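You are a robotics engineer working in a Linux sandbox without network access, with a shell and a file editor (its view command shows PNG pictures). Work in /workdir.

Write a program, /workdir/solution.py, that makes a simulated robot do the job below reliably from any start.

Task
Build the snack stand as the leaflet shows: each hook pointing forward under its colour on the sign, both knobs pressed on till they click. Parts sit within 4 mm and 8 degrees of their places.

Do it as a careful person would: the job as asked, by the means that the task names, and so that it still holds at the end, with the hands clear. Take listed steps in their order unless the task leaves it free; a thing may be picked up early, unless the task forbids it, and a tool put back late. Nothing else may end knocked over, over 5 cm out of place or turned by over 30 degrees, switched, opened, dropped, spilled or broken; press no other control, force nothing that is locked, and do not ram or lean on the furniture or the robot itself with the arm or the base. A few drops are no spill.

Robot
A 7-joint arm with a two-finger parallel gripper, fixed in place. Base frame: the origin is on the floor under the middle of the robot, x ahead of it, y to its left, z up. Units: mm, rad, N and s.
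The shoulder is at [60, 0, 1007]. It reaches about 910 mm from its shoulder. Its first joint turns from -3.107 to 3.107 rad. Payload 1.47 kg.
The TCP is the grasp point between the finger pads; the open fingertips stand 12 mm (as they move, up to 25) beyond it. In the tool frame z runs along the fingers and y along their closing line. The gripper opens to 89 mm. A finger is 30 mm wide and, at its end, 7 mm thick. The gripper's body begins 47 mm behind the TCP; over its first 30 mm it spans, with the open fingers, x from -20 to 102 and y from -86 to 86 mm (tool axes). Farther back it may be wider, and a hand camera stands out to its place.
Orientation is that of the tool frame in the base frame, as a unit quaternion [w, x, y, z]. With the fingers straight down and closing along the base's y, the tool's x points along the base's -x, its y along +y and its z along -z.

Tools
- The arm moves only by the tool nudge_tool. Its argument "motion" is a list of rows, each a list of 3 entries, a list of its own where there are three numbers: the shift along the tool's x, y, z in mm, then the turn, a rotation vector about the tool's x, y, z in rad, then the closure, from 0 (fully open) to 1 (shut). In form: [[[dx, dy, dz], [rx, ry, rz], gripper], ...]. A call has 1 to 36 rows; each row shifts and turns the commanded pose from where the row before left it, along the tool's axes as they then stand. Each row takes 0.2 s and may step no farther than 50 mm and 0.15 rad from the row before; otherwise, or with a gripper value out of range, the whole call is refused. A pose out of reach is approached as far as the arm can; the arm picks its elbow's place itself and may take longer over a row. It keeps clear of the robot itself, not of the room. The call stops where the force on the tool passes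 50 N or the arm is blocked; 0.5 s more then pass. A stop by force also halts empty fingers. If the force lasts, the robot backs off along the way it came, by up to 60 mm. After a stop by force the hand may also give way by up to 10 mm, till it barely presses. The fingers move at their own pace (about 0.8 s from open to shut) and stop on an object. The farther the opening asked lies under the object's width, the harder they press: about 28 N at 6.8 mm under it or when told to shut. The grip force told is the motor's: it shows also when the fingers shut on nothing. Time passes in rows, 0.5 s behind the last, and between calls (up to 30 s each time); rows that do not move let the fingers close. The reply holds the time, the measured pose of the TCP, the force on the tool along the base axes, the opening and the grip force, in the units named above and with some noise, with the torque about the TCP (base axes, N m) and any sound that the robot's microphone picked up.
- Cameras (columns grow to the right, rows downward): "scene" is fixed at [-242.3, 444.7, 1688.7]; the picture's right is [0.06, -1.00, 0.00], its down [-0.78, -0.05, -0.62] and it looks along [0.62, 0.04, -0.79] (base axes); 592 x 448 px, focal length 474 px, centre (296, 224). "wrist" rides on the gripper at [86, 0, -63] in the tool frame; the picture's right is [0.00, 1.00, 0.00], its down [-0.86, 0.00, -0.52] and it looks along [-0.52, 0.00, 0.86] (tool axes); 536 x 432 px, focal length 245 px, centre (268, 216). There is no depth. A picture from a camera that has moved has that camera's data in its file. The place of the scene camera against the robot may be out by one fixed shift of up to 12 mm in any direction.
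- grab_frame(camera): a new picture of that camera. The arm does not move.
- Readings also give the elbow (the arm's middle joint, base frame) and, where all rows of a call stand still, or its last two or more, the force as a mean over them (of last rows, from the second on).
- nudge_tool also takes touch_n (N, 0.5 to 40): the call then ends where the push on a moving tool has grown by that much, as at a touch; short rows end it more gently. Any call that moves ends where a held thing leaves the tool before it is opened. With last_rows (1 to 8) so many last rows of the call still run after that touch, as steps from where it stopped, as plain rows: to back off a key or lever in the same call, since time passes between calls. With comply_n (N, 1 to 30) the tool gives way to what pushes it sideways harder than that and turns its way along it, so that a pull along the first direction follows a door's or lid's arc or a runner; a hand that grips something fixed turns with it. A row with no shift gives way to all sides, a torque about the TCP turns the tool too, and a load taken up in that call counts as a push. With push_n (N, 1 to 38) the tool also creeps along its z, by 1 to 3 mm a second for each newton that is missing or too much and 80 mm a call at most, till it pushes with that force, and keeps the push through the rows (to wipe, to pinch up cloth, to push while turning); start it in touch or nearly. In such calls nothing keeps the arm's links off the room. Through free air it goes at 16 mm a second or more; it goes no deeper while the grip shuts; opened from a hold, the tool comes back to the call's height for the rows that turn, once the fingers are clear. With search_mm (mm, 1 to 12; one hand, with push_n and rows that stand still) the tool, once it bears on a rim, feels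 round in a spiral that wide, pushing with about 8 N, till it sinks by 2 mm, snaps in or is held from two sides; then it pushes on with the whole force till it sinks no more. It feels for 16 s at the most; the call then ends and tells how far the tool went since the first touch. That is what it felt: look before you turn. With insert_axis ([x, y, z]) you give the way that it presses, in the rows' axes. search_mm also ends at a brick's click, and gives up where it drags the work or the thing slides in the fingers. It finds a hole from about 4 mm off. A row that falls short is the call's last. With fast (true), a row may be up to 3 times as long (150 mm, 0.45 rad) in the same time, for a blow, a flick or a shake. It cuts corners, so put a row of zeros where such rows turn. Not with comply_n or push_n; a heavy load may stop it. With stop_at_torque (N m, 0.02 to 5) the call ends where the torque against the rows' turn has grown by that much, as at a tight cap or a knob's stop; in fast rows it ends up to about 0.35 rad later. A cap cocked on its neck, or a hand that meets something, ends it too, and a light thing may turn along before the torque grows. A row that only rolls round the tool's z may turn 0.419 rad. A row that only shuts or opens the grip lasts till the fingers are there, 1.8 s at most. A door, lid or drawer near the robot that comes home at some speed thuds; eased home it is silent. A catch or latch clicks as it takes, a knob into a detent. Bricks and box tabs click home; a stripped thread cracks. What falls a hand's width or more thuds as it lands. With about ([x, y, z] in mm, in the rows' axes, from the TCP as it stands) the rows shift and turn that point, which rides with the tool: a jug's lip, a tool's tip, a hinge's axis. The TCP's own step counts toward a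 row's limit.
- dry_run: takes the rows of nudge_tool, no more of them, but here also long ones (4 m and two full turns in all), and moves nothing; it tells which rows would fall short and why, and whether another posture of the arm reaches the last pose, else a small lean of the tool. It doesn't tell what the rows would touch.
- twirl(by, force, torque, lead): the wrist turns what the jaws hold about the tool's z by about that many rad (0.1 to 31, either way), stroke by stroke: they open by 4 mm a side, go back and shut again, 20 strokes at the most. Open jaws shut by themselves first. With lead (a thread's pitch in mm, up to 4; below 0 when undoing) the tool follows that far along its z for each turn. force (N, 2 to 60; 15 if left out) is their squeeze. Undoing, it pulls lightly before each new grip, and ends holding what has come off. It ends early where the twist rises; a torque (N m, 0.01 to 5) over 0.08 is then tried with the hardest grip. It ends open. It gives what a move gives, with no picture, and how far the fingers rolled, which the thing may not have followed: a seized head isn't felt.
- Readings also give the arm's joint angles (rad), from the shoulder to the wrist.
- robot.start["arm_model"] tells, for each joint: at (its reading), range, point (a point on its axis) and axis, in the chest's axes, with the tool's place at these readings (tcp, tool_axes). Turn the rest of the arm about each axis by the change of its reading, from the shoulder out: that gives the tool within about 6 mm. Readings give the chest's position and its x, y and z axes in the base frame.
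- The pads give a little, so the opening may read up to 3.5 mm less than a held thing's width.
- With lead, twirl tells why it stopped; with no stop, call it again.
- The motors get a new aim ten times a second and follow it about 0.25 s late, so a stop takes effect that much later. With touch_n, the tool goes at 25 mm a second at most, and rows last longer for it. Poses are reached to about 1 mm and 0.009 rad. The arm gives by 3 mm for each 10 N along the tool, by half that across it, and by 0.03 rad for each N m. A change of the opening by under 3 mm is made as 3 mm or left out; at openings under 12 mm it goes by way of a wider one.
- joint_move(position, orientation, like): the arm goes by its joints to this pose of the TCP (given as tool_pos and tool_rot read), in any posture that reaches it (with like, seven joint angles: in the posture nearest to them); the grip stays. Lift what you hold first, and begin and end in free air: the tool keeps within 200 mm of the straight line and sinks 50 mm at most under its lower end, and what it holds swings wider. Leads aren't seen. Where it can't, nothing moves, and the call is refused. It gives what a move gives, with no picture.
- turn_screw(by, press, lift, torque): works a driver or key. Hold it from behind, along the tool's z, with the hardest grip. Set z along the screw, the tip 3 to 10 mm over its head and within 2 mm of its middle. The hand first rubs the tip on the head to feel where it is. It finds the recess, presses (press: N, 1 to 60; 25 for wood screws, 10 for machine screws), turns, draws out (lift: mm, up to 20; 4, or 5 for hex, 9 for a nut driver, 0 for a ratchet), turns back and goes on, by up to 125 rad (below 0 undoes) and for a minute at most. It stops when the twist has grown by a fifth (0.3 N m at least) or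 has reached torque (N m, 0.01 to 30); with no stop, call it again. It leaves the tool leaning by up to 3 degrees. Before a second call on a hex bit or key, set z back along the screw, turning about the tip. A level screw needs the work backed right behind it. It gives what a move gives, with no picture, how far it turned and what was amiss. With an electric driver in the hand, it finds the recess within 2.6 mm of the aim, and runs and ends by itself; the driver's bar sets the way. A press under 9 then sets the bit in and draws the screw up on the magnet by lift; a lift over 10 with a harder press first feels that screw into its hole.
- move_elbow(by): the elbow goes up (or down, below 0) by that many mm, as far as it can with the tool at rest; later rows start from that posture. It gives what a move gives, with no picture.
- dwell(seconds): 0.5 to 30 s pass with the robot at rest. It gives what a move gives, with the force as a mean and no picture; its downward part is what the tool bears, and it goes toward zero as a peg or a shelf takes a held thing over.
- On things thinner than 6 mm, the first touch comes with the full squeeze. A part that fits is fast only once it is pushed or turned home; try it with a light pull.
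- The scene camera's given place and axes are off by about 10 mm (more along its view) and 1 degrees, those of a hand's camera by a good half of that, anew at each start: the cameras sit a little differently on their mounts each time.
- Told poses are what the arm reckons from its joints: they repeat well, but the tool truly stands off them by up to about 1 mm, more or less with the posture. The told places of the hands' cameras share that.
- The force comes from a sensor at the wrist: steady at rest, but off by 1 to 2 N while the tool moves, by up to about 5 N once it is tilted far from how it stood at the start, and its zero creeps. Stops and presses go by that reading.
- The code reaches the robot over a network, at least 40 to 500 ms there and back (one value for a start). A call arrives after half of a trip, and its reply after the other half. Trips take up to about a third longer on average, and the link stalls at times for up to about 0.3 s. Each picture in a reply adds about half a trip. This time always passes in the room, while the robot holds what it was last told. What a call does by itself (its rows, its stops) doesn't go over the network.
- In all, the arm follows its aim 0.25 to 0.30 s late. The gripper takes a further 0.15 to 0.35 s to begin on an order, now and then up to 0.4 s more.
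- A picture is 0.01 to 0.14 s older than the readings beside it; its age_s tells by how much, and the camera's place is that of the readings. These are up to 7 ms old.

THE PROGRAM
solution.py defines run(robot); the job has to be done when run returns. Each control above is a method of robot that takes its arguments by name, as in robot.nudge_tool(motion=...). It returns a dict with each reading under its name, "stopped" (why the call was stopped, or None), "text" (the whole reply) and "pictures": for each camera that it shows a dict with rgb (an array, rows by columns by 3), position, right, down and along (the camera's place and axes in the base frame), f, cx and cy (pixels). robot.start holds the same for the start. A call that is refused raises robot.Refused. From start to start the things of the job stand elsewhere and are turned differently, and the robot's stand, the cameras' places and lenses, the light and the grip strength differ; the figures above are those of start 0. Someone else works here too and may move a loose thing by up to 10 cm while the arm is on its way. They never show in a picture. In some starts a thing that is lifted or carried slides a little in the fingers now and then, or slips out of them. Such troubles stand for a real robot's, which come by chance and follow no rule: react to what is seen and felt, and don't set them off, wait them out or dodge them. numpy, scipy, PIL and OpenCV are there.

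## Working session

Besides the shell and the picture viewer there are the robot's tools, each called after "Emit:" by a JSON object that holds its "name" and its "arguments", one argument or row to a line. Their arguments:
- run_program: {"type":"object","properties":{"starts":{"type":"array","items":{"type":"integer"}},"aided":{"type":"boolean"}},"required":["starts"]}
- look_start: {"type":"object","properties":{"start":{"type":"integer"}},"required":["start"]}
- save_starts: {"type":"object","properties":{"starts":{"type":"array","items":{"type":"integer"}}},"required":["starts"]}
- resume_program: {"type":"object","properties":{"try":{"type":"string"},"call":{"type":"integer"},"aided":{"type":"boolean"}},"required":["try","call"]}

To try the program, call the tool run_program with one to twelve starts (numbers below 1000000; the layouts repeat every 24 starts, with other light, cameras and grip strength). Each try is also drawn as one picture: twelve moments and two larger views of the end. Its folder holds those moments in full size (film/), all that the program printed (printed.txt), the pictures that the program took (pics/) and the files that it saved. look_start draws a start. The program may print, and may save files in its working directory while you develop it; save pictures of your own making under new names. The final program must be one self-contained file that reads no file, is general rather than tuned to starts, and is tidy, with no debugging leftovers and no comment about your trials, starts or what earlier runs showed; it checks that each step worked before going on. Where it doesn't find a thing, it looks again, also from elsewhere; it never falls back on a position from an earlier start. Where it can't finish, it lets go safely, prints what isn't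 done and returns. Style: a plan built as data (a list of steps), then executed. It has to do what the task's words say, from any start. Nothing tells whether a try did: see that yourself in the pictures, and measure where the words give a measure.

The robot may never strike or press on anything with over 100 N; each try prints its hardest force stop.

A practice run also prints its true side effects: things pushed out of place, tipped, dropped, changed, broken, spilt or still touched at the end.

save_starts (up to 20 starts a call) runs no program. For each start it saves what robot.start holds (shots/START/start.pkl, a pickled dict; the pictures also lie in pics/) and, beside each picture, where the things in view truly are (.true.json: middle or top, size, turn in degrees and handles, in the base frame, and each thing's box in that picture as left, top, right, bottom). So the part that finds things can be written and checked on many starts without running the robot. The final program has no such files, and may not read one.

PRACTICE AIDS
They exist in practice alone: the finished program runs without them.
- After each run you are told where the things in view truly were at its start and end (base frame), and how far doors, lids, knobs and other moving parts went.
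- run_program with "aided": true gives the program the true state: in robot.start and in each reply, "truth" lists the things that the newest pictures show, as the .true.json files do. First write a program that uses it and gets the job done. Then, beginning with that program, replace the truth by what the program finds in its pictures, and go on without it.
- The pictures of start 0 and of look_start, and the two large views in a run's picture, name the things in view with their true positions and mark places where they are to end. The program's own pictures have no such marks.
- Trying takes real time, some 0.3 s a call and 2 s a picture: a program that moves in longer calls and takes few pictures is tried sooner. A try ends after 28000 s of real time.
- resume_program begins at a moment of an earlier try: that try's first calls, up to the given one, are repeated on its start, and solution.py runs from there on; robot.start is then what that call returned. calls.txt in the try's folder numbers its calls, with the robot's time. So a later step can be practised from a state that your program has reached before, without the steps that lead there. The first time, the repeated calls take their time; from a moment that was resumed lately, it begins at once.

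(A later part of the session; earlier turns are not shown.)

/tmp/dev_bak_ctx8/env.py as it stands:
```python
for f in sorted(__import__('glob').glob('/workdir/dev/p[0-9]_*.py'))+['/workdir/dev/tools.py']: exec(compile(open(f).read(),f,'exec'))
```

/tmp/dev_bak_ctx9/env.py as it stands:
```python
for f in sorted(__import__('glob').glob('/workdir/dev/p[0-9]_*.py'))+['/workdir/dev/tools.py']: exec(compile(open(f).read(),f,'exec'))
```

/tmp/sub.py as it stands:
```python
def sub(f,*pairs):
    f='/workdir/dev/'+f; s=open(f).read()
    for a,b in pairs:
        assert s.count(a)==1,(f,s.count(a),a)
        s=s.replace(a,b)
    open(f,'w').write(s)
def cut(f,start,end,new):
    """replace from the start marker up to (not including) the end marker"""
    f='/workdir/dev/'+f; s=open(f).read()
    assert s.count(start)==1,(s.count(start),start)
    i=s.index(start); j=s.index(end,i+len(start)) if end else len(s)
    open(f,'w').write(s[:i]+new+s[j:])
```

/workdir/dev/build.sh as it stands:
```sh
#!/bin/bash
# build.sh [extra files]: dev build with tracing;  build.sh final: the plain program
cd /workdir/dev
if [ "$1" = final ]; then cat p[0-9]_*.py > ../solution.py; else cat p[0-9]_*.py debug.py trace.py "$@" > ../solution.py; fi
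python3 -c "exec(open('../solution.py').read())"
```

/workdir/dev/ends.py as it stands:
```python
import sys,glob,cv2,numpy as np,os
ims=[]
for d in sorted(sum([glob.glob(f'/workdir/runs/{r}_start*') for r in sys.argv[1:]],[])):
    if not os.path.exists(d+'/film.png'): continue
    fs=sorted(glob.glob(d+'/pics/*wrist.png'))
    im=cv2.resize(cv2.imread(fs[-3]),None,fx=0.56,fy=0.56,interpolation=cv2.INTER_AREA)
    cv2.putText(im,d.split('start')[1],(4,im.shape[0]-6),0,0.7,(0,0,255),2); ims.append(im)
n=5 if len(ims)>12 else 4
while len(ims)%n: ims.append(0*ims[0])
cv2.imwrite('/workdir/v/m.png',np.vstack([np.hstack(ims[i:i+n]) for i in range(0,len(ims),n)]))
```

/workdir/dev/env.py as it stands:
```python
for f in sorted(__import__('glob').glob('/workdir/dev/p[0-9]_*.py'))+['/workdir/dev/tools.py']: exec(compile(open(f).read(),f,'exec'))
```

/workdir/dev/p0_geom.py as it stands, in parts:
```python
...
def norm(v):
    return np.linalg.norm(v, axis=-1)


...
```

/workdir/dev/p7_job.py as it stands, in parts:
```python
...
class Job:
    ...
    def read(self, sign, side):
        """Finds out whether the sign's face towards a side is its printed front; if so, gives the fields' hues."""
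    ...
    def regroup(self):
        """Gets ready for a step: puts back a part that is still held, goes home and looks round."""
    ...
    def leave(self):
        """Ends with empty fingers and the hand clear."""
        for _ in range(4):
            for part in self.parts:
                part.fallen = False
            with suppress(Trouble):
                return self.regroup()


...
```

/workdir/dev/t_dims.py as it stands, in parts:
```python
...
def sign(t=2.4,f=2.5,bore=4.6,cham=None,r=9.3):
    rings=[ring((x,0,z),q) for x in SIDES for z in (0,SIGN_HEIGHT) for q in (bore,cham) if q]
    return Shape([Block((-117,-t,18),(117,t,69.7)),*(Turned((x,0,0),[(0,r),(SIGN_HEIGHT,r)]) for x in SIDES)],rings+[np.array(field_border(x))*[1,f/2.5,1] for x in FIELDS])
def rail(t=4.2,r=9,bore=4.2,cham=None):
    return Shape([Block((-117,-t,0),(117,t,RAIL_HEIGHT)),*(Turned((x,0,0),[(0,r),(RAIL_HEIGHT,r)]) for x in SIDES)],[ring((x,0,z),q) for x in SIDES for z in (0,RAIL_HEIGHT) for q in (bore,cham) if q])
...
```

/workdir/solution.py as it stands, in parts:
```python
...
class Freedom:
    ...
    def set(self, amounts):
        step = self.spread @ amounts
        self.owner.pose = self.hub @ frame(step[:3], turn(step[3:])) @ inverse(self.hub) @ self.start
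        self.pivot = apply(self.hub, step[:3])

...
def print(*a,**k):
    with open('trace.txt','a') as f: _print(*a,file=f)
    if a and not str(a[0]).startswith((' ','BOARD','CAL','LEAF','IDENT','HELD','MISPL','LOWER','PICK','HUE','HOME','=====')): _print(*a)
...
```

```bash
cd /workdir/dev && cat p3_vision.py p4_scan.py
```

```text
# ---------------------------------------------------------------- seeing

CROWD = 16


def sample(image, pixels, order=cv2.INTER_LINEAR):
    return cv2.remap(image, np.asarray(pixels, np.float32), None, order, borderMode=cv2.BORDER_REPLICATE)


def slopes_of(image):
    return [cv2.Scharr(image, -1, *way, scale=1 / 32) for way in ((1, 0), (0, 1))]


def clearness_of(across, along, gain):
    """From 0 to 1: how surely a picture that changes so, across and along a line, has an edge there."""
    clear = np.maximum(across - along, 0) * gain
    return clear ** 2 / (clear ** 2 + 1)


def weights_of(normals):
    """Weights for the points of an outline, so that those of no one direction outvote the others."""
    return np.minimum(1, CROWD / (np.abs(normals @ normals.T) > 0.97).sum(1))


@dataclass(eq=False)
class Body:
    """A shape at a pose in the room or, when held, in the tool frame."""
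    shape: Shape
    pose: np.ndarray
    held: bool = False

    def seen_in(self, view):
        return view.tool @ self.pose if self.held else self.pose

    @property
    def middle(self):
        return apply(self.pose, self.shape.middle)

    @property
    def hull(self):
        return self.shape.hull.at(self.pose)


@dataclass(eq=False)
class Mount:
    """How a camera truly sits, in the frame in which it is said to sit."""
    pose: np.ndarray = field(default_factory=frame)


class Camera:
    """A camera at some moment, with the tool's pose and opening at that moment."""

    def __init__(self, picture, mount, tool, opening):
        axes = np.array([picture[k] for k in ("right", "down", "along")], float).T
        self.told = frame(picture["position"], Rotation.from_matrix(axes).as_matrix())
        self.focal, self.centre = float(picture["f"]), np.array([picture["cx"], picture["cy"]]) - 0.5
        self.size = np.array(np.shape(picture["rgb"])[1::-1])
        self.mount, self.tool = mount, tool
        self.hand = Body(Shape([], rough=HAND_BODY + fingers(opening - 1, opening + 2)), frame(), True)

    @property
    def pose(self):
        return self.told @ self.mount.pose

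    @property
    def eye(self):
        return self.pose[:3, 3]

    def carried_to(self, tool):
        moved = copy.copy(self)
        moved.tool, moved.told = tool, tool @ inverse(self.tool) @ self.told
        return moved

    def project(self, points):
        local = apply(inverse(self.pose), points)
        return local[..., :2] / np.maximum(local[..., 2:], 1e-3) * self.focal + self.centre

    def rays(self, pixels):
        flat = (pixels - self.centre) / self.focal
        return np.concatenate([flat, np.ones_like(flat[..., :1])], -1) @ self.pose[:3, :3].T

    def on_level(self, pixels, height):
        rays = self.rays(pixels)
        return self.eye + rays * (height - self.eye[2]) / np.minimum(rays[..., 2:], -1e-3)

    def shows(self, points, others=()):
        """Which of the points lie in the picture, hidden neither by the hand nor by the others."""
        pixels = self.project(points)
        clear = ((pixels > 3) & (pixels < self.size - 4)).all(1)
        for body in [self.hand, *others]:
            into = inverse(body.seen_in(self))
            clear[clear] = ~body.shape.hides(apply(into, points[clear]), apply(into, self.eye))
        return clear


class View(Camera):
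    """A camera with its picture."""

    def __init__(self, picture, mount, tool, opening):
        super().__init__(picture, mount, tool, opening)
        self.rgb = np.asarray(picture["rgb"])
        self.soft = cv2.GaussianBlur(np.float32(self.rgb), (0, 0), 0.8)
        self.gain = 1 / (0.035 * cv2.GaussianBlur(self.soft.mean(2), (0, 0), 5) + 1.2)
        self.slopes, self.masks = slopes_of(self.soft), {}

    def edges(self, body, others=(), spacing=3.0):
        """The body's visible edge points: in the room, in the picture, and their normals there."""
        pose = body.seen_in(self)
        points, tangents = body.shape.outline(apply(inverse(pose), self.eye), spacing / self.focal)
        points, tangents = apply(pose, points), tangents @ pose[:3, :3].T
        clear = self.shows(points, [body, *(o for o in others if o is not body)])
        points, tangents = points[clear], tangents[clear]
        pixels = self.project(points)
        along = unit(self.project(points + 0.1 * tangents) - pixels)
        return points, pixels, along[:, ::-1] * [1, -1]

    def unexplained(self, known):
        """A mask of the picture: 0 along the edges of the known bodies, 1 elsewhere."""
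        key = b"".join(body.pose.tobytes() for body in (self.mount, *known))
        if key not in self.masks:
            self.masks = {key: np.ones(self.size[::-1], np.float32)}
            for body in known:
                _, pixels, normals = self.edges(body, known)
                dashes = pixels[:, None] + normals[:, None, ::-1] * [[4, -4], [-4, 4]]
                cv2.polylines(self.masks[key], list(np.rint(dashes).astype(np.int32)), False, 0, 3)
        return self.masks[key]

    def crossings(self, pixels, normals, reach):
        """Offsets along the normals at which the picture has edges, and their clearness."""
        steps = np.arange(-reach - 1, reach + 2.0)
        lines = pixels[:, None] + steps[:, None] * normals[:, None]
        aside = normals[:, None, ::-1] * [2, -2]
        gx, gy = (sum(sample(s, lines + k * aside, cv2.INTER_CUBIC) for k in (-1, 0, 1)) / 3 for s in self.slopes)
        nx, ny = normals[:, 0, None, None], normals[:, 1, None, None]
        across, along = (np.sqrt((g ** 2).mean(2)) for g in (gx * nx + gy * ny, gx * ny - gy * nx))
        before, here, after = across[:, :-2], across[:, 1:-1], across[:, 2:]
        offsets = steps[1:-1] + np.clip((after - before) / (4 * here - 2 * (before + after) + 1e-9), -0.5, 0.5)
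        clearness = clearness_of(here, along[:, 1:-1], 2.2 * sample(self.gain, pixels[:, None]))
        return offsets, (here >= before) * (here > after) * clearness

    def sensitivity(self, points, normals, pivot, axes):
        """Pixels moved along the normals for a shift along, and a turn about, the axes."""
        local = apply(inverse(self.pose), points)
        push = np.c_[normals, -dot(normals, local[:, :2]) / local[:, 2]] * (self.focal / local[:, 2:])
        push = push @ self.pose[:3, :3].T
        return np.c_[push @ axes, np.cross(points - pivot, push) @ axes]


class Freedom:
    """How far a body or a mount may be off: shifts (mm) and turns (rad) in axes at a pivot."""

    def __init__(self, owner, shifts=(0, 0, 0), turns=(0, 0, 0), pivot=(0, 0, 0), axes=None):
        self.owner, self.start = owner, owner.pose
        self.hub = frame(apply(owner.pose, pivot), owner.pose[:3, :3] if axes is None else axes)
        spread = np.r_[shifts, turns].astype(float)
        self.spread = np.diag(spread)[:, spread > 0]

    def set(self, amounts):
        step = self.spread @ amounts
        self.owner.pose = self.hub @ frame(step[:3], turn(step[3:])) @ inverse(self.hub) @ self.start
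        self.pivot = apply(self.hub, step[:3])

    def effect(self, view, body, points, normals):
        if self.owner is view.mount:
            base, sign = view.told, -1
        else:
            base, sign = view.tool if body.held else frame(), self.owner is body
        axes = base[:3, :3] @ self.hub[:3, :3]
        return sign * view.sensitivity(points, normals, apply(base, self.pivot), axes) @ self.spread


def agreement(moves, offsets, clearness, blur):
    return clearness * np.exp(-0.5 * ((offsets - moves[:, None]) / blur) ** 2)


def settle(slopes, offsets, clearness, known, step, blurs):
    """Robust least squares from a first step; gives the step and how well the edges then agree."""
    for blur in blurs:
        votes = agreement(slopes @ step, offsets, clearness, blur)
        total = votes.sum(1) + 1e-9
        weighted = slopes.T * (total / (total + 0.5) / blur ** 2)
        step = np.linalg.solve(weighted @ slopes + np.eye(len(step)),
                               weighted @ ((votes * offsets).sum(1) / total) - known)
    score = agreement(slopes @ step, offsets, clearness, blurs[-1]).max(1).sum()
    return step, score - 0.5 * norm(known + step) ** 2


def promising_steps(slopes, offsets, clearness, reach, count):
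    """The best of many trial steps, scored against widened edges."""
    blur = max(1.2, reach / 8)
    grid = np.arange(-reach - 1, reach + 2)
    table = np.stack([agreement(np.full(len(slopes), g), offsets, clearness, blur).max(1) for g in grid], 1)
    table[:, [0, -1]] = 0
    rows = np.arange(0, len(slopes), 1 + len(slopes) // 500)
    random = np.random.default_rng(0)
    steps = np.zeros((1, slopes.shape[1]))
    for width in (1.0, 0.4, 0.15):
        seeds = steps[random.integers(len(steps), size=1500)]
        steps = np.vstack([steps, seeds + width * random.normal(size=seeds.shape)])
        cells = np.clip(np.rint(steps @ slopes[rows].T).astype(int) + reach + 1, 0, len(grid) - 1)
        steps = steps[np.argsort(0.5 * (steps ** 2).sum(1) - table[rows, cells].sum(1))[:40]]
    return steps[::len(steps) // count], blur


def fit(views, bodies, freedoms, others=(), reach=8):
    """Moves what is free until the bodies' edges lie on those of the pictures."""
    sizes = np.cumsum([f.spread.shape[1] for f in freedoms])
    amounts = np.zeros(sizes[-1])
    for span in (reach, 4, 3, 0):
        for freedom, part in zip(freedoms, np.split(amounts, sizes[:-1])):
            freedom.set(part)
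        found = []
        for view in views if span else ():
            for body in bodies:
                points, pixels, normals = view.edges(body, [*bodies, *others])
                if len(points):
                    slopes = np.hstack([f.effect(view, body, points, normals) for f in freedoms])
                    offsets, clearness = view.crossings(pixels, normals, span)
                    found.append((slopes, offsets, clearness * weights_of(normals)[:, None]))
        if not found:
            break
        slopes, offsets, clearness = (np.vstack(column) for column in zip(*found))
        steps, blurs = [0 * amounts], [1.2, 0.9, 0.8, 0.8]
        if span > 4:
            steps, blur = promising_steps(slopes, offsets, clearness, span, 5)
            blurs = np.geomspace(blur, 1.0, 6)
        tries = [settle(slopes, offsets, clearness, amounts, step, blurs) for step in steps]
        amounts = amounts + max(tries, key=lambda t: t[1])[0]


def support(views, body, others=()):
    """The share of a body's visible edges that the pictures bear out, and their count.

    Edges that the other bodies account for are left out.
    """
    borne, count = 0.0, 0.0
    for view in views:
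        points, pixels, normals = view.edges(body, others)
        if len(points):
            mask = view.unexplained([other for other in others if other is not body])
            weights = weights_of(normals) * sample(mask, pixels[:, None])[:, 0]
            borne += weights @ agreement(np.zeros(len(points)), *view.crossings(pixels, normals, 2), 0.8).max(1)
            count += weights.sum()
    return borne / (count + 5), count

# ---------------------------------------------------------------- searching pictures

DIRECTIONS, LAYER, UNSEEN = 8, 6.0, 0.15


def open_ground(view, known, height):
    """A mask of the picture: 1 where a level shows, away from the edges of the known bodies."""
    grid = np.dstack(np.meshgrid(*(np.arange(1.5, n, 4) for n in view.size)))
    free = view.shows(view.on_level(grid, height).reshape(-1, 3), known).reshape(grid.shape[:2])
    mask = cv2.resize(free.astype(np.float32), tuple(view.size), interpolation=cv2.INTER_NEAREST)
    return mask * view.unexplained(known)


def edge_sheet(views, masks, points, pool):
    """How clearly each of a grid of points lies on an edge, for each direction of the edge's normal."""
    total, weight = np.full((DIRECTIONS, *points[::pool, ::pool].shape[:2]), 0.1 * UNSEEN, np.float32), 0.1
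    widen = np.ones((pool | 1, pool | 1), np.uint8)
    for view, mask in zip(views, masks):
        pixels = np.vstack([np.float32(view.project(rows)) for rows in np.array_split(points, 16)])
        slopes = itertools.combinations_with_replacement(slopes_of(sample(view.soft, pixels)), 2)
        xx, xy, yy = (cv2.transform(a * b, np.full((1, 3), 1 / 3)) for a, b in slopes)
        gain, seen = sample(view.gain, pixels), sample(mask, pixels)
        for k, layer in enumerate(total):
            cos, sin = math.cos(k * math.pi / DIRECTIONS), math.sin(k * math.pi / DIRECTIONS)
            power = xx * cos ** 2 + xy * (2 * cos * sin) + yy * sin ** 2
            across, along = np.sqrt(np.abs(power)), np.sqrt(np.abs(xx + yy - power))
            line = np.zeros((3, 3), np.uint8)
            line[1 + round(sin), 1 + round(cos)] = line[1 - round(sin), 1 - round(cos)] = 1
            ridge = (across >= cv2.dilate(across, line)) * clearness_of(across, along, gain) * seen
            layer += cv2.dilate(ridge, widen)[::pool, ::pool]
        weight = weight + cv2.dilate(seen, widen)[::pool, ::pool]
    return total / weight


def plan_view(shape, rest, spacing, most=80):
    """Edge points and their tangents, of a shape that lies in a rest pose and is seen from above."""
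    eye = apply(inverse(rest), 1e4 * UP)
    points, tangents = shape.outline(eye, spacing / 1e4)
    seen = np.nonzero(~shape.hides(points, eye))[0]
    seen = seen[np.linspace(0, len(seen) - 1, min(most, len(seen))).astype(int)]
    return apply(rest, points[seen]), tangents[seen] @ rest[:3, :3].T


def scan(views, known, shape, rests, base, area, cell, pool=2, relief=lambda points: 0, count=3):
    """The likeliest poses, with their scores, of a shape that rests within an area of the base frame."""
    step = cell * pool
    rim = math.ceil(shape.radius / step) + 1
    low, high = np.array(area, float)
    columns, rows = ((high - low) // step + 1).astype(int)
    xs, ys = (start + np.arange(-rim * pool, (n + rim) * pool) * cell for start, n in zip(low, (columns, rows)))
    grid = np.float32(np.dstack(np.meshgrid(xs, ys, 0.0)))
    grid[..., 2] = relief(grid)
    masks = [open_ground(view, known, base[2, 3] + 8) for view in views]
    sheets, found = {}, []
    for rest in rests:
        points, tangents = plan_view(shape, rest, cell)
        layers = np.rint(points[:, 2] / LAYER).astype(int)
        for layer in set(layers) - set(sheets):
            sheets[layer] = edge_sheet(views, masks, cv2.transform(grid, (base @ frame(layer * LAYER * UP))[:3]), pool)
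        best, best_yaw = np.zeros((2, rows, columns), np.float32)
        for yaw in around(max(24, round(4 * shape.radius / step))):
            cells = np.rint(apply(spin(yaw), points)[:, :2] / step).astype(int) + rim
            normals = np.arctan2(tangents[:, 1], tangents[:, 0]) + yaw + math.pi / 2
            ways = np.rint(normals / math.pi * DIRECTIONS).astype(int) % DIRECTIONS
            score = np.zeros_like(best)
            for layer, way, (x, y) in zip(layers, ways, cells):
                score += sheets[layer][way, y:y + rows, x:x + columns]
            best_yaw[score > best] = yaw
            best = np.maximum(best, score)
        for _ in range(count):
            y, x = np.unravel_index(best.argmax(), best.shape)
            place = frame(grid[(y + rim) * pool, (x + rim) * pool]) @ spin(best_yaw[y, x])
            found.append((best[y, x] / len(points), base @ place @ rest))
            cv2.circle(best, (int(x), int(y)), round(max(16, shape.radius / 4) / step), 0, -1)
    return sorted(found, key=lambda f: -f[0])


def straight_edges(view, mask):
    """Rays to the ends of the longest straight edges that a mask leaves in a picture."""
    ends = cv2.createLineSegmentDetector().detect(np.uint8(view.rgb.mean(2)))[0].reshape(-1, 2, 2)
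    ends = ends[sample(mask, np.linspace(ends[:, 0], ends[:, 1], 9, axis=1)).mean(1) > 0.6]
    return view.rays(ends[np.argsort(-norm(ends[:, 1] - ends[:, 0]))[:80]])


def lines_in_space(views, masks):
    """The ends of all lines in the room that two of the views may both show."""
    lines = []
    for (view, rays), (other, spans) in itertools.permutations(zip(views, map(straight_edges, views, masks)), 2):
        planes = np.cross(spans[:, 0], spans[:, 1])
        depths = (planes @ (other.eye - view.eye) / (rays @ planes.T + 1e-12)).swapaxes(1, 2)
        ends = view.eye + depths[..., None] * rays[:, None]
        sides = dot(np.cross(spans, (ends.mean(2) - other.eye)[:, :, None]), planes[:, None])
        lines.append(ends[(depths > 0).all(2) & (sides[..., 0] > 0) & (sides[..., 1] < 0)])
    return np.concatenate(lines)


def scan_space(views, known, shape, rests, base, space, pool=3):
    """The likeliest poses of a long shape that lies any way, with a straight edge in a space of the base frame."""
    masks = [open_ground(view, known, base[2, 3] + 8) for view in views]
    sheets = [edge_sheet([view], [mask], view.eye + view.rays(np.dstack(np.indices(view.size)).swapaxes(0, 1)), pool)
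              for view, mask in zip(views, masks)]

    def likeness(poses, points, tangents):
        points, tangents = (p @ poses[:, :3, :3].swapaxes(1, 2) for p in (points, tangents))
        total = np.zeros(len(poses))
        for view, sheet in zip(views, sheets):
            pixels, ahead = (view.project(p + poses[:, None, :3, 3]) for p in (points, points + tangents))
            ways = np.rint(np.arctan2(*(ahead - pixels).T) / -math.pi * DIRECTIONS).astype(int) % DIRECTIONS
            columns, rows = np.rint(np.clip(pixels, 0, view.size - pool) / pool).astype(int).T
            total += sheet[ways, rows, columns].mean(0)
        return total

    def best(poses, count, *outline):
        scores = np.concatenate([likeness(some, *outline) for some in np.array_split(poses, 10)])
        return poses[np.argsort(-scores)[:count]]

    ends = lines_in_space(views, masks)
    local, lengths = apply(inverse(base), ends), norm(ends[:, 1] - ends[:, 0])
    ends = ends[((local > space[0]) & (local < space[1])).all((1, 2)) & (lengths > 50) & (lengths < 2.1 * shape.radius)]
    if not len(ends):
        return []
    lines = np.array([frame((a + b) / 2, turn(swing(X, b - a))) for a, b in ends])
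    lines = best(lines, 60, np.outer(np.linspace(-70, 70, 29), X), np.tile(X, (29, 1)))
    random, found = np.random.default_rng(0), []
    steps = np.array([frame(step[:3], turn(step[3:]))
                      for step in random.normal(size=(500, 6)) * (8, 1.5, 1.5, 0.12, 0.012, 0.012)])
    for rest in rests:
        outline = plan_view(shape, rest, 3, 60)
        poses = random.choice(lines, 20000)
        poses[:, :3, :3] = poses[:, :3, :3] @ turn(random.uniform(0, math.tau, (len(poses), 1)) * X)
        poses[::2] = poses[::2] @ spin(math.pi)
        anchors = random.choice(outline[0][np.abs(outline[1][:, 0]) > 0.99], len(poses))
        poses = best(shifted(poses, -dot(poses[:, :3, :3], anchors[:, None])), 2000, *outline)
        for _ in range(5):
            if len(poses):
                family, poses = poses[:1], poses[distance(poses[0], poses, 60) > 50]
                for _ in range(4):
                    family = best(np.concatenate([family, random.choice(family, len(steps)) @ steps]), 5, *outline)
                found.append(family[0] @ rest)
    return found
```

```bash
cd /workdir/dev && python3 - <<'E'
exec(open('/tmp/sub.py').read())
sub('p7_job.py',('''            with suppress(Trouble):
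                return self.regroup()''','''            with suppress(Trouble, ValueError):
                return self.regroup()'''))
import glob
for f in sorted(glob.glob('p[0-9]_*.py')):
    s=open(f).read()
    if not f.startswith('p0'): s='\n\n'+s.lstrip('\n')
    open(f,'w').write(s.rstrip('\n')+'\n')
E
./build.sh final; cd ..; wc -l solution.py; awk 'length>120' solution.py; grep -n -B3 "^# ------" solution.py | cut -c1-90; python3 -m pyflakes solution.py 2>&1 | head; grep -n "#" solution.py | grep -v -- "-----"; grep -n -i -E "truth|open\(|pickle|start [0-9]|trial run|earlier run|debug|print\(" solution.py
```

```text
2131 solution.py
16-import numpy as np
17-from scipy.spatial.transform import Rotation
18-
19:# ---------------------------------------------------------------- geometry
--
112-    return turn(UP * bearing) @ turn(-Y * tilt) @ FINGERS_DOWN
113-
114-
115:# ---------------------------------------------------------------- shapes
--
274-    return Turned(centre, [(0, radius)]).circle(0, radius)
275-
276-
277:# ---------------------------------------------------------------- the kit
--
346-                     rims=[(0, 9.2), (23, 11.3), (KNOB_LENGTH, 7)])],
347-             [ring((0, 0, 0), 5.5)])
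348-
349:# ---------------------------------------------------------------- the hand, in the to
--
380-    return Shape([], rough=HAND_BODY + camera + web + fingers(narrow, wide)).hull
381-
382-
383:# ---------------------------------------------------------------- seeing
--
626-    return borne / (count + 5), count
627-
628-
629:# ---------------------------------------------------------------- searching pictures
--
768-    return found
769-
770-
771:# ---------------------------------------------------------------- the arm's reach
--
881-        return clear + STANDOFF + SAG * (clear < 60)
882-
883-
884:# ---------------------------------------------------------------- grips
--
1097-    return tools[costs.argmin()] if np.isfinite(costs.min()) else None
1098-
1099-
1100:# ---------------------------------------------------------------- routes and viewpoi
--
1208-    return [tools[k] for k in sorted(order, key=lambda k: costs[k])]
1209-
1210-
1211:# ---------------------------------------------------------------- the arm
--
1335-        return view
1336-
1337-
1338:# ---------------------------------------------------------------- the job
--
2057-                return self.regroup()
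2058-
2059-
2060:# ---------------------------------------------------------------- the plan
python3.13: No module named pyflakes
278:# The board's frame has its origin in the middle of its top, x to the right and y to the back.
279:# The foot's frame is the same as long as the foot stands where the board has it.
2120:            print(f"{step.what}: {trouble}")
2131:    print("not done: " + ", ".join(step.what for step in undone) if undone else "the stand is built")
```

```bash
cd /workdir && python3 - <<'E'
import ast,re,collections
s=open('solution.py').read(); t=ast.parse(s)
names=collections.Counter(re.findall(r'[A-Za-z_]\w*',s))
defs=set()
for n in ast.walk(t):
    if isinstance(n,(ast.FunctionDef,ast.ClassDef)): defs.add(n.name)
    if isinstance(n,ast.Name) and isinstance(n.ctx,ast.Store): defs.add(n.id)
    if isinstance(n,ast.Attribute) and isinstance(n.ctx,ast.Store): defs.add(n.attr)
    if isinstance(n,ast.alias): defs.add((n.asname or n.name).split('.')[0])
    if isinstance(n,ast.arg): defs.add(n.arg)
print([d for d in defs if names[d]<2])
# locals stored but never loaded
for f in ast.walk(t):
    if isinstance(f,ast.FunctionDef):
        st={n.id for n in ast.walk(f) if isinstance(n,ast.Name) and isinstance(n.ctx,ast.Store)}|{a.arg for a in ast.walk(f) if isinstance(a,ast.arg)}
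        ld={n.id for n in ast.walk(f) if isinstance(n,ast.Name) and isinstance(n.ctx,ast.Load)}
        u=st-ld-{'_','self'}
        if u: print(f.name,u)
E
```

```text
['__add__']
edge_sheet {'layer'}
outline {'eye'}
```

Emit:
{"name": "run_program", "arguments": {
  "starts": [99,100,101,102,103,104,105,106]
}}

```text
start 99: the program ran to its end; ended at 998 s after 556 calls; force stops 0; side effects: none; picture: runs/043_start99/film.png
truly, at the start (base frame, mm): stand post middle [633.0, 279.0, 880.0], turned -45.0 degrees; stand post middle [696.0, 216.0, 880.0], turned -45.0 degrees; packet hook middle [636.0, 84.0, 778.0], turned -45.0 degrees; packet hook middle [523.0, 197.0, 778.0], turned -45.0 degrees; packet hook middle [579.0, 141.0, 778.0], turned -45.0 degrees; hook rail middle [225.0, 669.0, 760.0], turned -43.0 degrees; snack sign middle [226.0, 615.0, 784.0], turned -45.0 degrees; end knob middle [405.0, 201.0, 760.0], turned -22.0 degrees; end knob middle [391.0, 256.0, 760.0], turned -105.0 degrees; stand foot middle [433.0, 405.0, 768.0], turned -45.0 degrees; grey work board middle [392.0, 364.0, 761.0], turned -45.0 degrees; stand leaflet middle [339.0, 792.0, 873.0], turned -45.0 degrees
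truly, at the end (base frame, mm): stand post middle [375.0, 523.0, 886.0], turned -12.0 degrees; stand post middle [551.0, 347.0, 886.0], turned -29.0 degrees; packet hook middle [376.0, 456.0, 931.0], turned -45.0 degrees; packet hook middle [430.0, 402.0, 931.0], turned -45.0 degrees; packet hook middle [485.0, 347.0, 931.0], turned -45.0 degrees; hook rail middle [462.0, 435.0, 926.0], turned -45.0 degrees; snack sign middle [463.0, 435.0, 972.0], turned -45.0 degrees; end knob middle [374.0, 523.0, 1022.0], turned -111.0 degrees; end knob middle [551.0, 346.0, 1022.0], turned -131.0 degrees; grey work board middle [392.0, 364.0, 761.0], turned -45.0 degrees; stand foot middle [433.0, 405.0, 768.0], turned -45.0 degrees
truly, parts that move: left curtain slides from 0 (shut) to 806 (open) mm: 644.6 at the start, 644.6 to 644.6 on the way, 644.6 at the end
fit the left knob: stopped in row 2: the held thing left the tool; the commanded pose is now the measured one
fit the left knob: stopped in row 6: the held thing left the tool; the commanded pose is now the measured one
the stand is built

start 100: the program ran to its end; ended at 770 s after 426 calls; force stops 0; side effects: none; picture: runs/043_start100/film.png
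truly, at the start (base frame, mm): stand post middle [668.0, 315.0, 880.0], turned -45.0 degrees; stand post middle [732.0, 251.0, 880.0], turned -45.0 degrees; packet hook middle [671.0, 120.0, 778.0], turned -45.0 degrees; packet hook middle [558.0, 233.0, 778.0], turned -45.0 degrees; packet hook middle [615.0, 176.0, 778.0], turned -45.0 degrees; hook rail middle [198.0, 610.0, 760.0], turned 147.0 degrees; snack sign middle [262.0, 651.0, 784.0], turned -45.0 degrees; end knob middle [343.0, 298.0, 760.0], turned 7.0 degrees; end knob middle [386.0, 257.0, 760.0], turned 93.0 degrees; grey work board middle [428.0, 400.0, 761.0], turned -45.0 degrees; stand foot middle [468.0, 440.0, 768.0], turned -45.0 degrees
truly, at the end (base frame, mm): stand post middle [410.0, 559.0, 886.0], turned -17.0 degrees; stand post middle [587.0, 382.0, 886.0], turned -30.0 degrees; packet hook middle [411.0, 492.0, 932.0], turned -45.0 degrees; packet hook middle [466.0, 438.0, 932.0], turned -45.0 degrees; packet hook middle [521.0, 384.0, 933.0], turned -45.0 degrees; hook rail middle [499.0, 470.0, 926.0], turned 135.0 degrees; snack sign middle [499.0, 470.0, 972.0], turned -45.0 degrees; end knob middle [587.0, 382.0, 1022.0], turned -131.0 degrees; end knob middle [410.0, 559.0, 1022.0], turned -149.0 degrees; grey work board middle [428.0, 400.0, 761.0], turned -45.0 degrees; stand foot middle [468.0, 440.0, 768.0], turned -45.0 degrees
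truly, parts that move: left curtain slides from 0 (shut) to 806 (open) mm: 644.6 at the start, 644.6 to 644.6 on the way, 644.6 at the end
fit the left knob: the knob is not where it was
the stand is built

start 101: the program ran to its end; ended at 799 s after 422 calls; force stops 0; side effects: none; picture: runs/043_start101/film.png
truly, at the start (base frame, mm): stand post middle [668.0, 244.0, 880.0], turned -45.0 degrees; stand post middle [732.0, 180.0, 880.0], turned -45.0 degrees; packet hook middle [671.0, 49.0, 778.0], turned -45.0 degrees; packet hook middle [558.0, 162.0, 778.0], turned -45.0 degrees; packet hook middle [615.0, 106.0, 778.0], turned -45.0 degrees; hook rail middle [170.0, 488.0, 760.0], turned -45.0 degrees; snack sign middle [262.0, 580.0, 784.0], turned -45.0 degrees; end knob middle [338.0, 245.0, 760.0], turned 170.0 degrees; end knob middle [411.0, 84.0, 754.0], turned -82.0 degrees
truly, at the end (base frame, mm): stand post middle [410.0, 488.0, 886.0], turned -14.0 degrees; stand post middle [587.0, 311.0, 886.0], turned -29.0 degrees; packet hook middle [411.0, 423.0, 932.0], turned -45.0 degrees; packet hook middle [467.0, 367.0, 933.0], turned -45.0 degrees; packet hook middle [522.0, 312.0, 932.0], turned -45.0 degrees; hook rail middle [499.0, 400.0, 926.0], turned 135.0 degrees; snack sign middle [499.0, 400.0, 972.0], turned -45.0 degrees; end knob middle [587.0, 311.0, 1022.0], turned -162.0 degrees; end knob middle [410.0, 488.0, 1022.0], turned -3.0 degrees; grey work board middle [428.0, 329.0, 761.0], turned -45.0 degrees; stand foot middle [468.0, 370.0, 768.0], turned -45.0 degrees
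truly, parts that move: left curtain slides from 0 (shut) to 806 (open) mm: 644.6 at the start, 644.6 to 644.6 on the way, 644.6 at the end
the stand is built

start 102: the program ran to its end; ended at 777 s after 408 calls; force stops 0; side effects: none; picture: runs/043_start102/film.png
truly, at the start (base frame, mm): stand post middle [633.0, 279.0, 880.0], turned -45.0 degrees; stand post middle [697.0, 216.0, 880.0], turned -45.0 degrees; packet hook middle [636.0, 84.0, 778.0], turned -45.0 degrees; packet hook middle [523.0, 197.0, 778.0], turned -45.0 degrees; packet hook middle [579.0, 141.0, 778.0], turned -45.0 degrees; hook rail middle [134.0, 523.0, 760.0], turned -45.0 degrees; snack sign middle [226.0, 615.0, 784.0], turned -45.0 degrees; end knob middle [212.0, 325.0, 760.0], turned 179.0 degrees; end knob middle [370.0, 196.0, 761.0], turned 84.0 degrees; stand foot middle [433.0, 405.0, 768.0], turned -45.0 degrees; grey work board middle [392.0, 364.0, 761.0], turned -45.0 degrees
truly, at the end (base frame, mm): stand post middle [375.0, 523.0, 886.0], turned -15.0 degrees; stand post middle [552.0, 347.0, 886.0], turned -30.0 degrees; packet hook middle [376.0, 458.0, 932.0], turned -45.0 degrees; packet hook middle [432.0, 402.0, 932.0], turned -45.0 degrees; packet hook middle [487.0, 346.0, 932.0], turned -45.0 degrees; hook rail middle [463.0, 435.0, 926.0], turned -45.0 degrees; snack sign middle [463.0, 435.0, 972.0], turned -45.0 degrees; end knob middle [552.0, 346.0, 1022.0], turned -132.0 degrees; end knob middle [375.0, 523.0, 1022.0], turned -133.0 degrees; grey work board middle [392.0, 364.0, 761.0], turned -45.0 degrees; stand foot middle [433.0, 405.0, 768.0], turned -45.0 degrees
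truly, parts that move: left curtain slides from 0 (shut) to 806 (open) mm: 644.6 at the start, 644.6 to 644.6 on the way, 644.6 at the end
the stand is built

start 103: the program ran to its end; ended at 900 s after 407 calls; force stops 0; side effects: none; picture: runs/043_start103/film.png
truly, at the start (base frame, mm): stand post middle [633.0, 279.0, 880.0], turned -45.0 degrees; stand post middle [696.0, 216.0, 880.0], turned -45.0 degrees; packet hook middle [636.0, 84.0, 778.0], turned -45.0 degrees; packet hook middle [523.0, 197.0, 778.0], turned -45.0 degrees; packet hook middle [579.0, 141.0, 778.0], turned -45.0 degrees; hook rail middle [92.0, 595.0, 760.0], turned -23.0 degrees; snack sign middle [226.0, 615.0, 784.0], turned -45.0 degrees; end knob middle [376.0, 277.0, 760.0], turned -40.0 degrees; end knob middle [192.0, 355.0, 760.0], turned 23.0 degrees; grey work board middle [392.0, 364.0, 761.0], turned -45.0 degrees; stand foot middle [433.0, 405.0, 768.0], turned -45.0 degrees
truly, at the end (base frame, mm): stand post middle [375.0, 523.0, 886.0], turned -15.0 degrees; stand post middle [552.0, 347.0, 886.0], turned -29.0 degrees; packet hook middle [374.0, 458.0, 932.0], turned -45.0 degrees; packet hook middle [431.0, 402.0, 933.0], turned -45.0 degrees; packet hook middle [486.0, 347.0, 933.0], turned -45.0 degrees; hook rail middle [463.0, 435.0, 926.0], turned 135.0 degrees; snack sign middle [464.0, 435.0, 972.0], turned -45.0 degrees; end knob middle [375.0, 523.0, 1022.0], turned -108.0 degrees; end knob middle [552.0, 347.0, 1022.0], turned -131.0 degrees; grey work board middle [392.0, 364.0, 761.0], turned -45.0 degrees; stand foot middle [433.0, 405.0, 768.0], turned -45.0 degrees
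truly, parts that move: left curtain slides from 0 (shut) to 806 (open) mm: 644.6 at the start, 644.6 to 644.6 on the way, 644.6 at the end
the stand is built

start 104: the program ran to its end; ended at 852 s after 399 calls; force stops 0; side effects: none; picture: runs/043_start104/film.png
truly, at the start (base frame, mm): stand post middle [562.0, 350.0, 880.0], turned -45.0 degrees; stand post middle [626.0, 287.0, 880.0], turned -45.0 degrees; packet hook middle [565.0, 155.0, 778.0], turned -45.0 degrees; packet hook middle [452.0, 268.0, 778.0], turned -45.0 degrees; packet hook middle [508.0, 212.0, 778.0], turned -45.0 degrees; hook rail middle [68.0, 583.0, 760.0], turned -72.0 degrees; snack sign middle [155.0, 686.0, 784.0], turned -45.0 degrees; end knob middle [344.0, 320.0, 760.0], turned 62.0 degrees; end knob middle [368.0, 274.0, 760.0], turned 50.0 degrees
truly, at the end (base frame, mm): stand post middle [304.0, 594.0, 886.0], turned -15.0 degrees; stand post middle [481.0, 417.0, 886.0], turned -30.0 degrees; packet hook middle [304.0, 528.0, 932.0], turned -45.0 degrees; packet hook middle [359.0, 474.0, 932.0], turned -45.0 degrees; packet hook middle [415.0, 418.0, 933.0], turned -45.0 degrees; hook rail middle [392.0, 505.0, 926.0], turned -45.0 degrees; snack sign middle [393.0, 506.0, 972.0], turned -45.0 degrees; end knob middle [481.0, 417.0, 1022.0], turned -64.0 degrees; end knob middle [304.0, 594.0, 1022.0], turned 162.0 degrees; grey work board middle [322.0, 435.0, 761.0], turned -45.0 degrees; stand foot middle [362.0, 476.0, 768.0], turned -45.0 degrees
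truly, parts that move: left curtain slides from 0 (shut) to 806 (open) mm: 644.6 at the start, 644.6 to 644.6 on the way, 644.6 at the end
the stand is built

start 105: the program ran to its end; ended at 725 s after 397 calls; force stops 0; side effects: none; picture: runs/043_start105/film.png
truly, at the start (base frame, mm): stand post middle [633.0, 350.0, 880.0], turned -45.0 degrees; stand post middle [696.0, 287.0, 880.0], turned -45.0 degrees; packet hook middle [636.0, 155.0, 778.0], turned -45.0 degrees; packet hook middle [523.0, 268.0, 778.0], turned -45.0 degrees; packet hook middle [579.0, 212.0, 778.0], turned -45.0 degrees; hook rail middle [123.0, 679.0, 760.0], turned -33.0 degrees; snack sign middle [226.0, 686.0, 784.0], turned -45.0 degrees; end knob middle [196.0, 436.0, 760.0], turned -165.0 degrees; end knob middle [349.0, 282.0, 760.0], turned -117.0 degrees; grey work board middle [392.0, 435.0, 761.0], turned -45.0 degrees; stand foot middle [433.0, 476.0, 768.0], turned -45.0 degrees
truly, at the end (base frame, mm): stand post middle [374.0, 594.0, 886.0], turned -15.0 degrees; stand post middle [552.0, 417.0, 886.0], turned -29.0 degrees; packet hook middle [376.0, 528.0, 931.0], turned -45.0 degrees; packet hook middle [431.0, 473.0, 933.0], turned -45.0 degrees; packet hook middle [487.0, 417.0, 933.0], turned -45.0 degrees; hook rail middle [463.0, 506.0, 926.0], turned -45.0 degrees; snack sign middle [463.0, 506.0, 972.0], turned -45.0 degrees; end knob middle [552.0, 417.0, 1022.0], turned -154.0 degrees; end knob middle [374.0, 594.0, 1022.0], turned -109.0 degrees; grey work board middle [392.0, 435.0, 761.0], turned -45.0 degrees; stand foot middle [433.0, 476.0, 768.0], turned -45.0 degrees
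truly, parts that move: left curtain slides from 0 (shut) to 806 (open) mm: 644.6 at the start, 644.6 to 644.6 on the way, 644.6 at the end
the stand is built

start 106: the program ran to its end; ended at 759 s after 425 calls; force stops 0; side effects: none; picture: runs/043_start106/film.png
truly, at the start (base frame, mm): stand post middle [668.0, 315.0, 880.0], turned -45.0 degrees; stand post middle [732.0, 251.0, 880.0], turned -45.0 degrees; packet hook middle [671.0, 120.0, 778.0], turned -45.0 degrees; packet hook middle [558.0, 233.0, 778.0], turned -45.0 degrees; packet hook middle [614.0, 176.0, 778.0], turned -45.0 degrees; hook rail middle [110.0, 565.0, 760.0], turned 155.0 degrees; snack sign middle [262.0, 651.0, 784.0], turned -45.0 degrees; end knob middle [435.0, 320.0, 760.0], turned -31.0 degrees; end knob middle [273.0, 385.0, 760.0], turned 115.0 degrees; grey work board middle [428.0, 400.0, 761.0], turned -45.0 degrees; stand foot middle [468.0, 440.0, 768.0], turned -45.0 degrees
truly, at the end (base frame, mm): stand post middle [410.0, 559.0, 886.0], turned -14.0 degrees; stand post middle [587.0, 382.0, 886.0], turned -29.0 degrees; packet hook middle [412.0, 491.0, 931.0], turned -45.0 degrees; packet hook middle [467.0, 436.0, 931.0], turned -45.0 degrees; packet hook middle [521.0, 382.0, 931.0], turned -45.0 degrees; hook rail middle [499.0, 470.0, 926.0], turned 135.0 degrees; snack sign middle [498.0, 471.0, 972.0], turned -45.0 degrees; end knob middle [410.0, 558.0, 1022.0], turned -136.0 degrees; end knob middle [587.0, 382.0, 1022.0], turned -155.0 degrees; grey work board middle [428.0, 400.0, 761.0], turned -45.0 degrees; stand foot middle [468.0, 440.0, 768.0], turned -45.0 degrees
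truly, parts that move: left curtain slides from 0 (shut) to 806 (open) mm: 644.6 at the start, 644.6 to 644.6 on the way, 644.6 at the end
the stand is built
```

```bash
cd /workdir/dev && cp ../solution.py ../bak/final_043.py && cat p[0-9]_*.py | cmp - ../solution.py && python3 ends.py 043 && cat t_end.py && ls ../runs/043_start99 | head
```

```text
exec(open('/workdir/dev/env.py').read())
E=[]
for d in sorted(sum([glob.glob(f'/workdir/runs/{r}_start*') for r in sys.argv[1:]],[])):
    if 'the stand is built' not in open(d+'/trace.txt').read(): continue
    B=true_board(int(d.split('start')[1]))
    for f in sorted(glob.glob(d+'/p[0-9]*.pkl'))[::-1][:6]:
        T=pickle.load(open(f,'rb')).get('truth') or []
        H=[apply(inverse(B),t['centre']) for t in T if t['name']=='packet hook']; R=[apply(inverse(B),t['centre']) for t in T if t['name']=='stand post']
        tl=[t['tilt'] for t in T if t['name']=='packet hook']
        if len(H)==3 and len(R)==2: break
    H=np.array(sorted(H,key=lambda h:h[0])); e=H[:,0]-FIELDS-np.mean(R,0)[0]; E.append(e)
    print(d[14:],e.round(1),(H[:,1]).round(1),H[:,2].round(0),tl)
E=np.array(E); print(E.mean(0),E.std(0),np.abs(E).max(0))
calls.txt
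film
film.png
pics
printed.txt
solution.py
```

View /workdir/v/m.png

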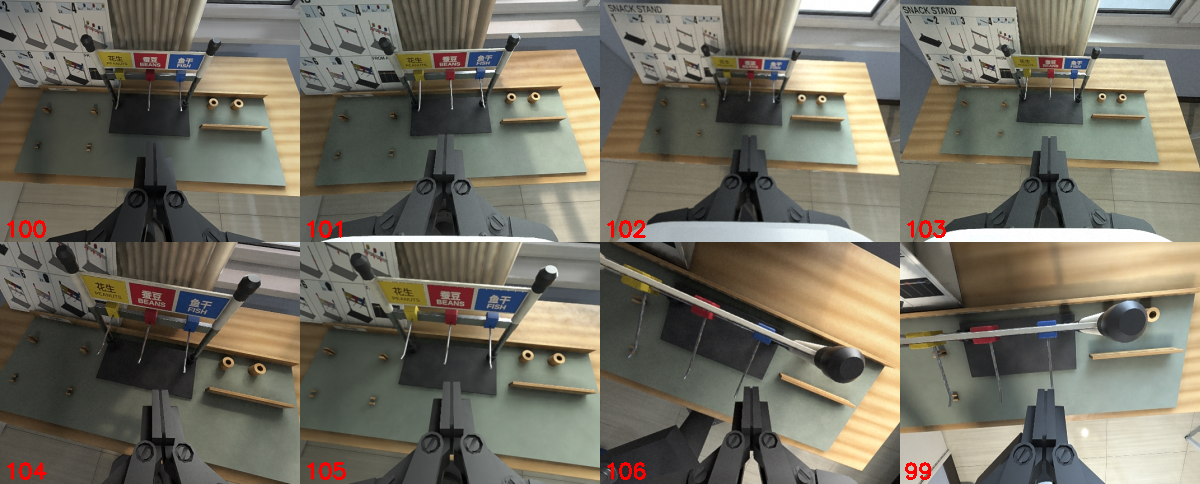

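View /workdir/runs/043_start99/film.png

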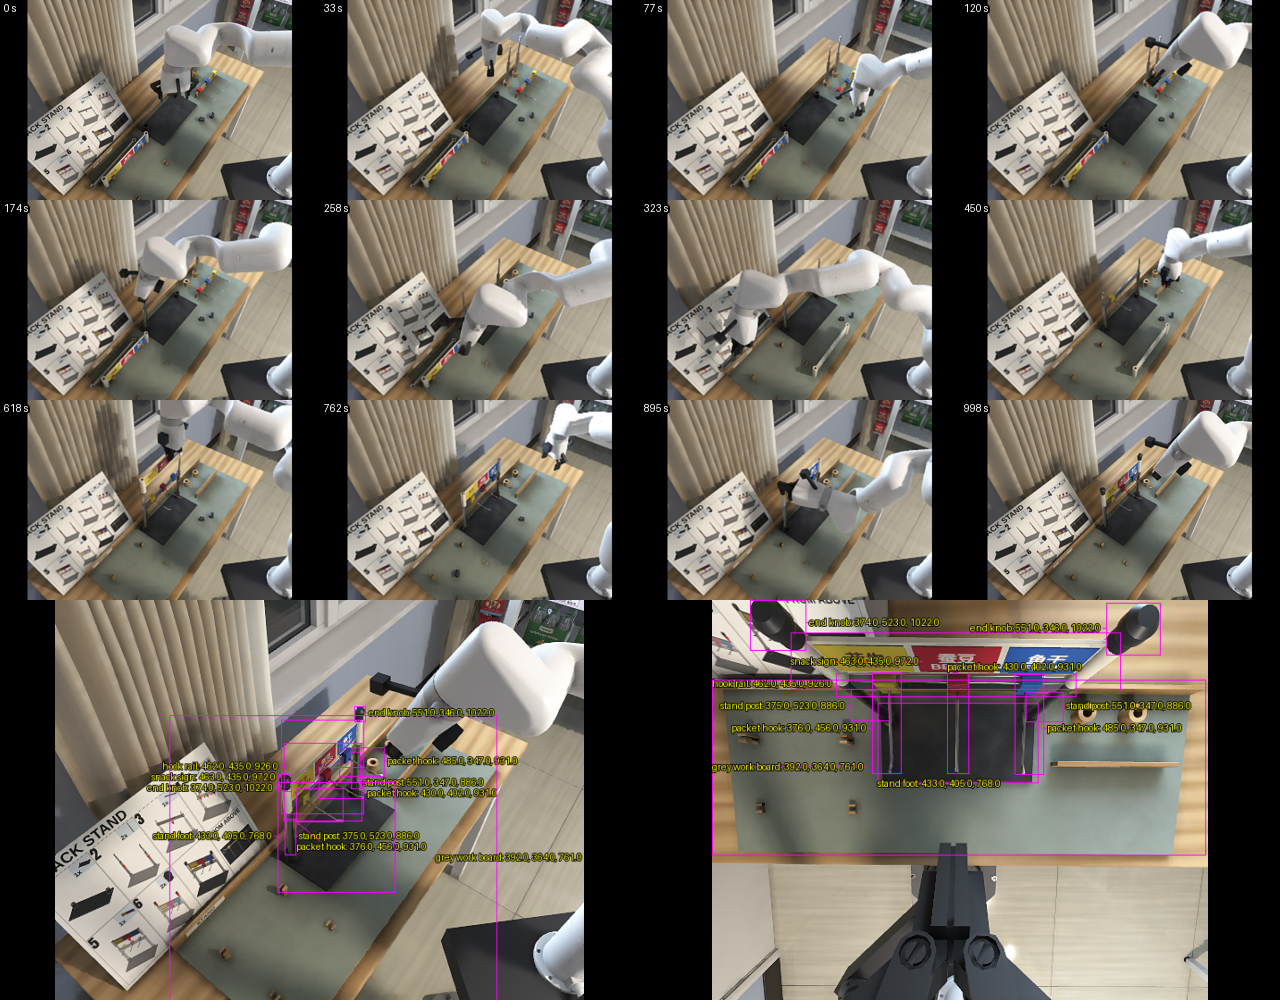

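```bash
cd /workdir/dev && cat > t_final.py <<'E'
"""stdin rows: start yaw  footx footy | posts(2x3) hooks(3x3) rail(3) sign(3) knobs(2x3): largest miss per kind"""
import sys,numpy as np
for l in sys.stdin:
    v=[float(x) for x in l.split()]
    if not v: continue
    s,yaw,fx,fy=v[:4]; P=np.array(v[4:]).reshape(-1,3); a=np.radians(yaw)
    R=np.array([[np.cos(a),np.sin(a),0],[-np.sin(a),np.cos(a),0],[0,0,1]])
    Q=(P-[fx,fy,749])@R.T+[0,57.4,0]
    want=[[(-125,100,137),(125,100,137)],[(u,54.5,183.5) for u in(-78,0,78)],[(0,100,176.5)],[(0,100,222.5)],[(-125,100,272.5),(125,100,272.5)]]
    out=[];i=0
    for w in want:
        q=Q[i:i+len(w)]; i+=len(w); q=q[q[:,0].argsort()]; out.append(round(float(np.linalg.norm(q-w,axis=1).max()),1))
    print(int(s),dict(zip('post hook rail sign knob'.split(),out)))
E
python3 t_final.py <<'E'
99 -45 433 405 375 523 886 551 347 886 376 456 931 430 402 931 485 347 931 462 435 926 463 435 972 374 523 1022 551 346 1022
100 -45 468 440 410 559 886 587 382 886 411 492 932 466 438 932 521 384 933 499 470 926 499 470 972 587 382 1022 410 559 1022
101 -45 468 370 410 488 886 587 311 886 411 423 932 467 367 933 522 312 932 499 400 926 499 400 972 587 311 1022 410 488 1022
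102 -45 433 405 375 523 886 552 347 886 376 458 932 432 402 932 487 346 932 463 435 926 463 435 972 552 346 1022 375 523 1022
103 -45 433 405 375 523 886 552 347 886 374 458 932 431 402 933 486 347 933 463 435 926 464 435 972 375 523 1022 552 347 1022
104 -45 362 476 304 594 886 481 417 886 304 528 932 359 474 932 415 418 933 392 505 926 393 506 972 481 417 1022 304 594 1022
105 -45 433 476 374 594 886 552 417 886 376 528 931 431 473 933 487 417 933 463 506 926 463 506 972 552 417 1022 374 594 1022
106 -45 468 440 410 559 886 587 382 886 412 491 931 467 436 931 521 382 931 499 470 926 498 471 972 410 558 1022 587 382 1022
E
cat ../runs/043_start106/printed.txt
```

```text
99 {'post': 0.6, 'hook': 2.6, 'rail': 1.2, 'sign': 0.5, 'knob': 1.0}
100 {'post': 0.6, 'hook': 1.3, 'rail': 1.0, 'sign': 1.0, 'knob': 0.7}
101 {'post': 0.9, 'hook': 1.5, 'rail': 1.0, 'sign': 1.0, 'knob': 1.0}
102 {'post': 0.6, 'hook': 2.1, 'rail': 0.5, 'sign': 0.5, 'knob': 1.0}
103 {'post': 0.6, 'hook': 1.9, 'rail': 0.5, 'sign': 1.0, 'knob': 0.8}
104 {'post': 0.9, 'hook': 1.4, 'rail': 1.2, 'sign': 1.0, 'knob': 1.0}
105 {'post': 0.9, 'hook': 2.1, 'rail': 0.5, 'sign': 0.5, 'knob': 1.0}
106 {'post': 0.6, 'hook': 2.9, 'rail': 1.0, 'sign': 1.0, 'knob': 0.8}
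the stand is built
```

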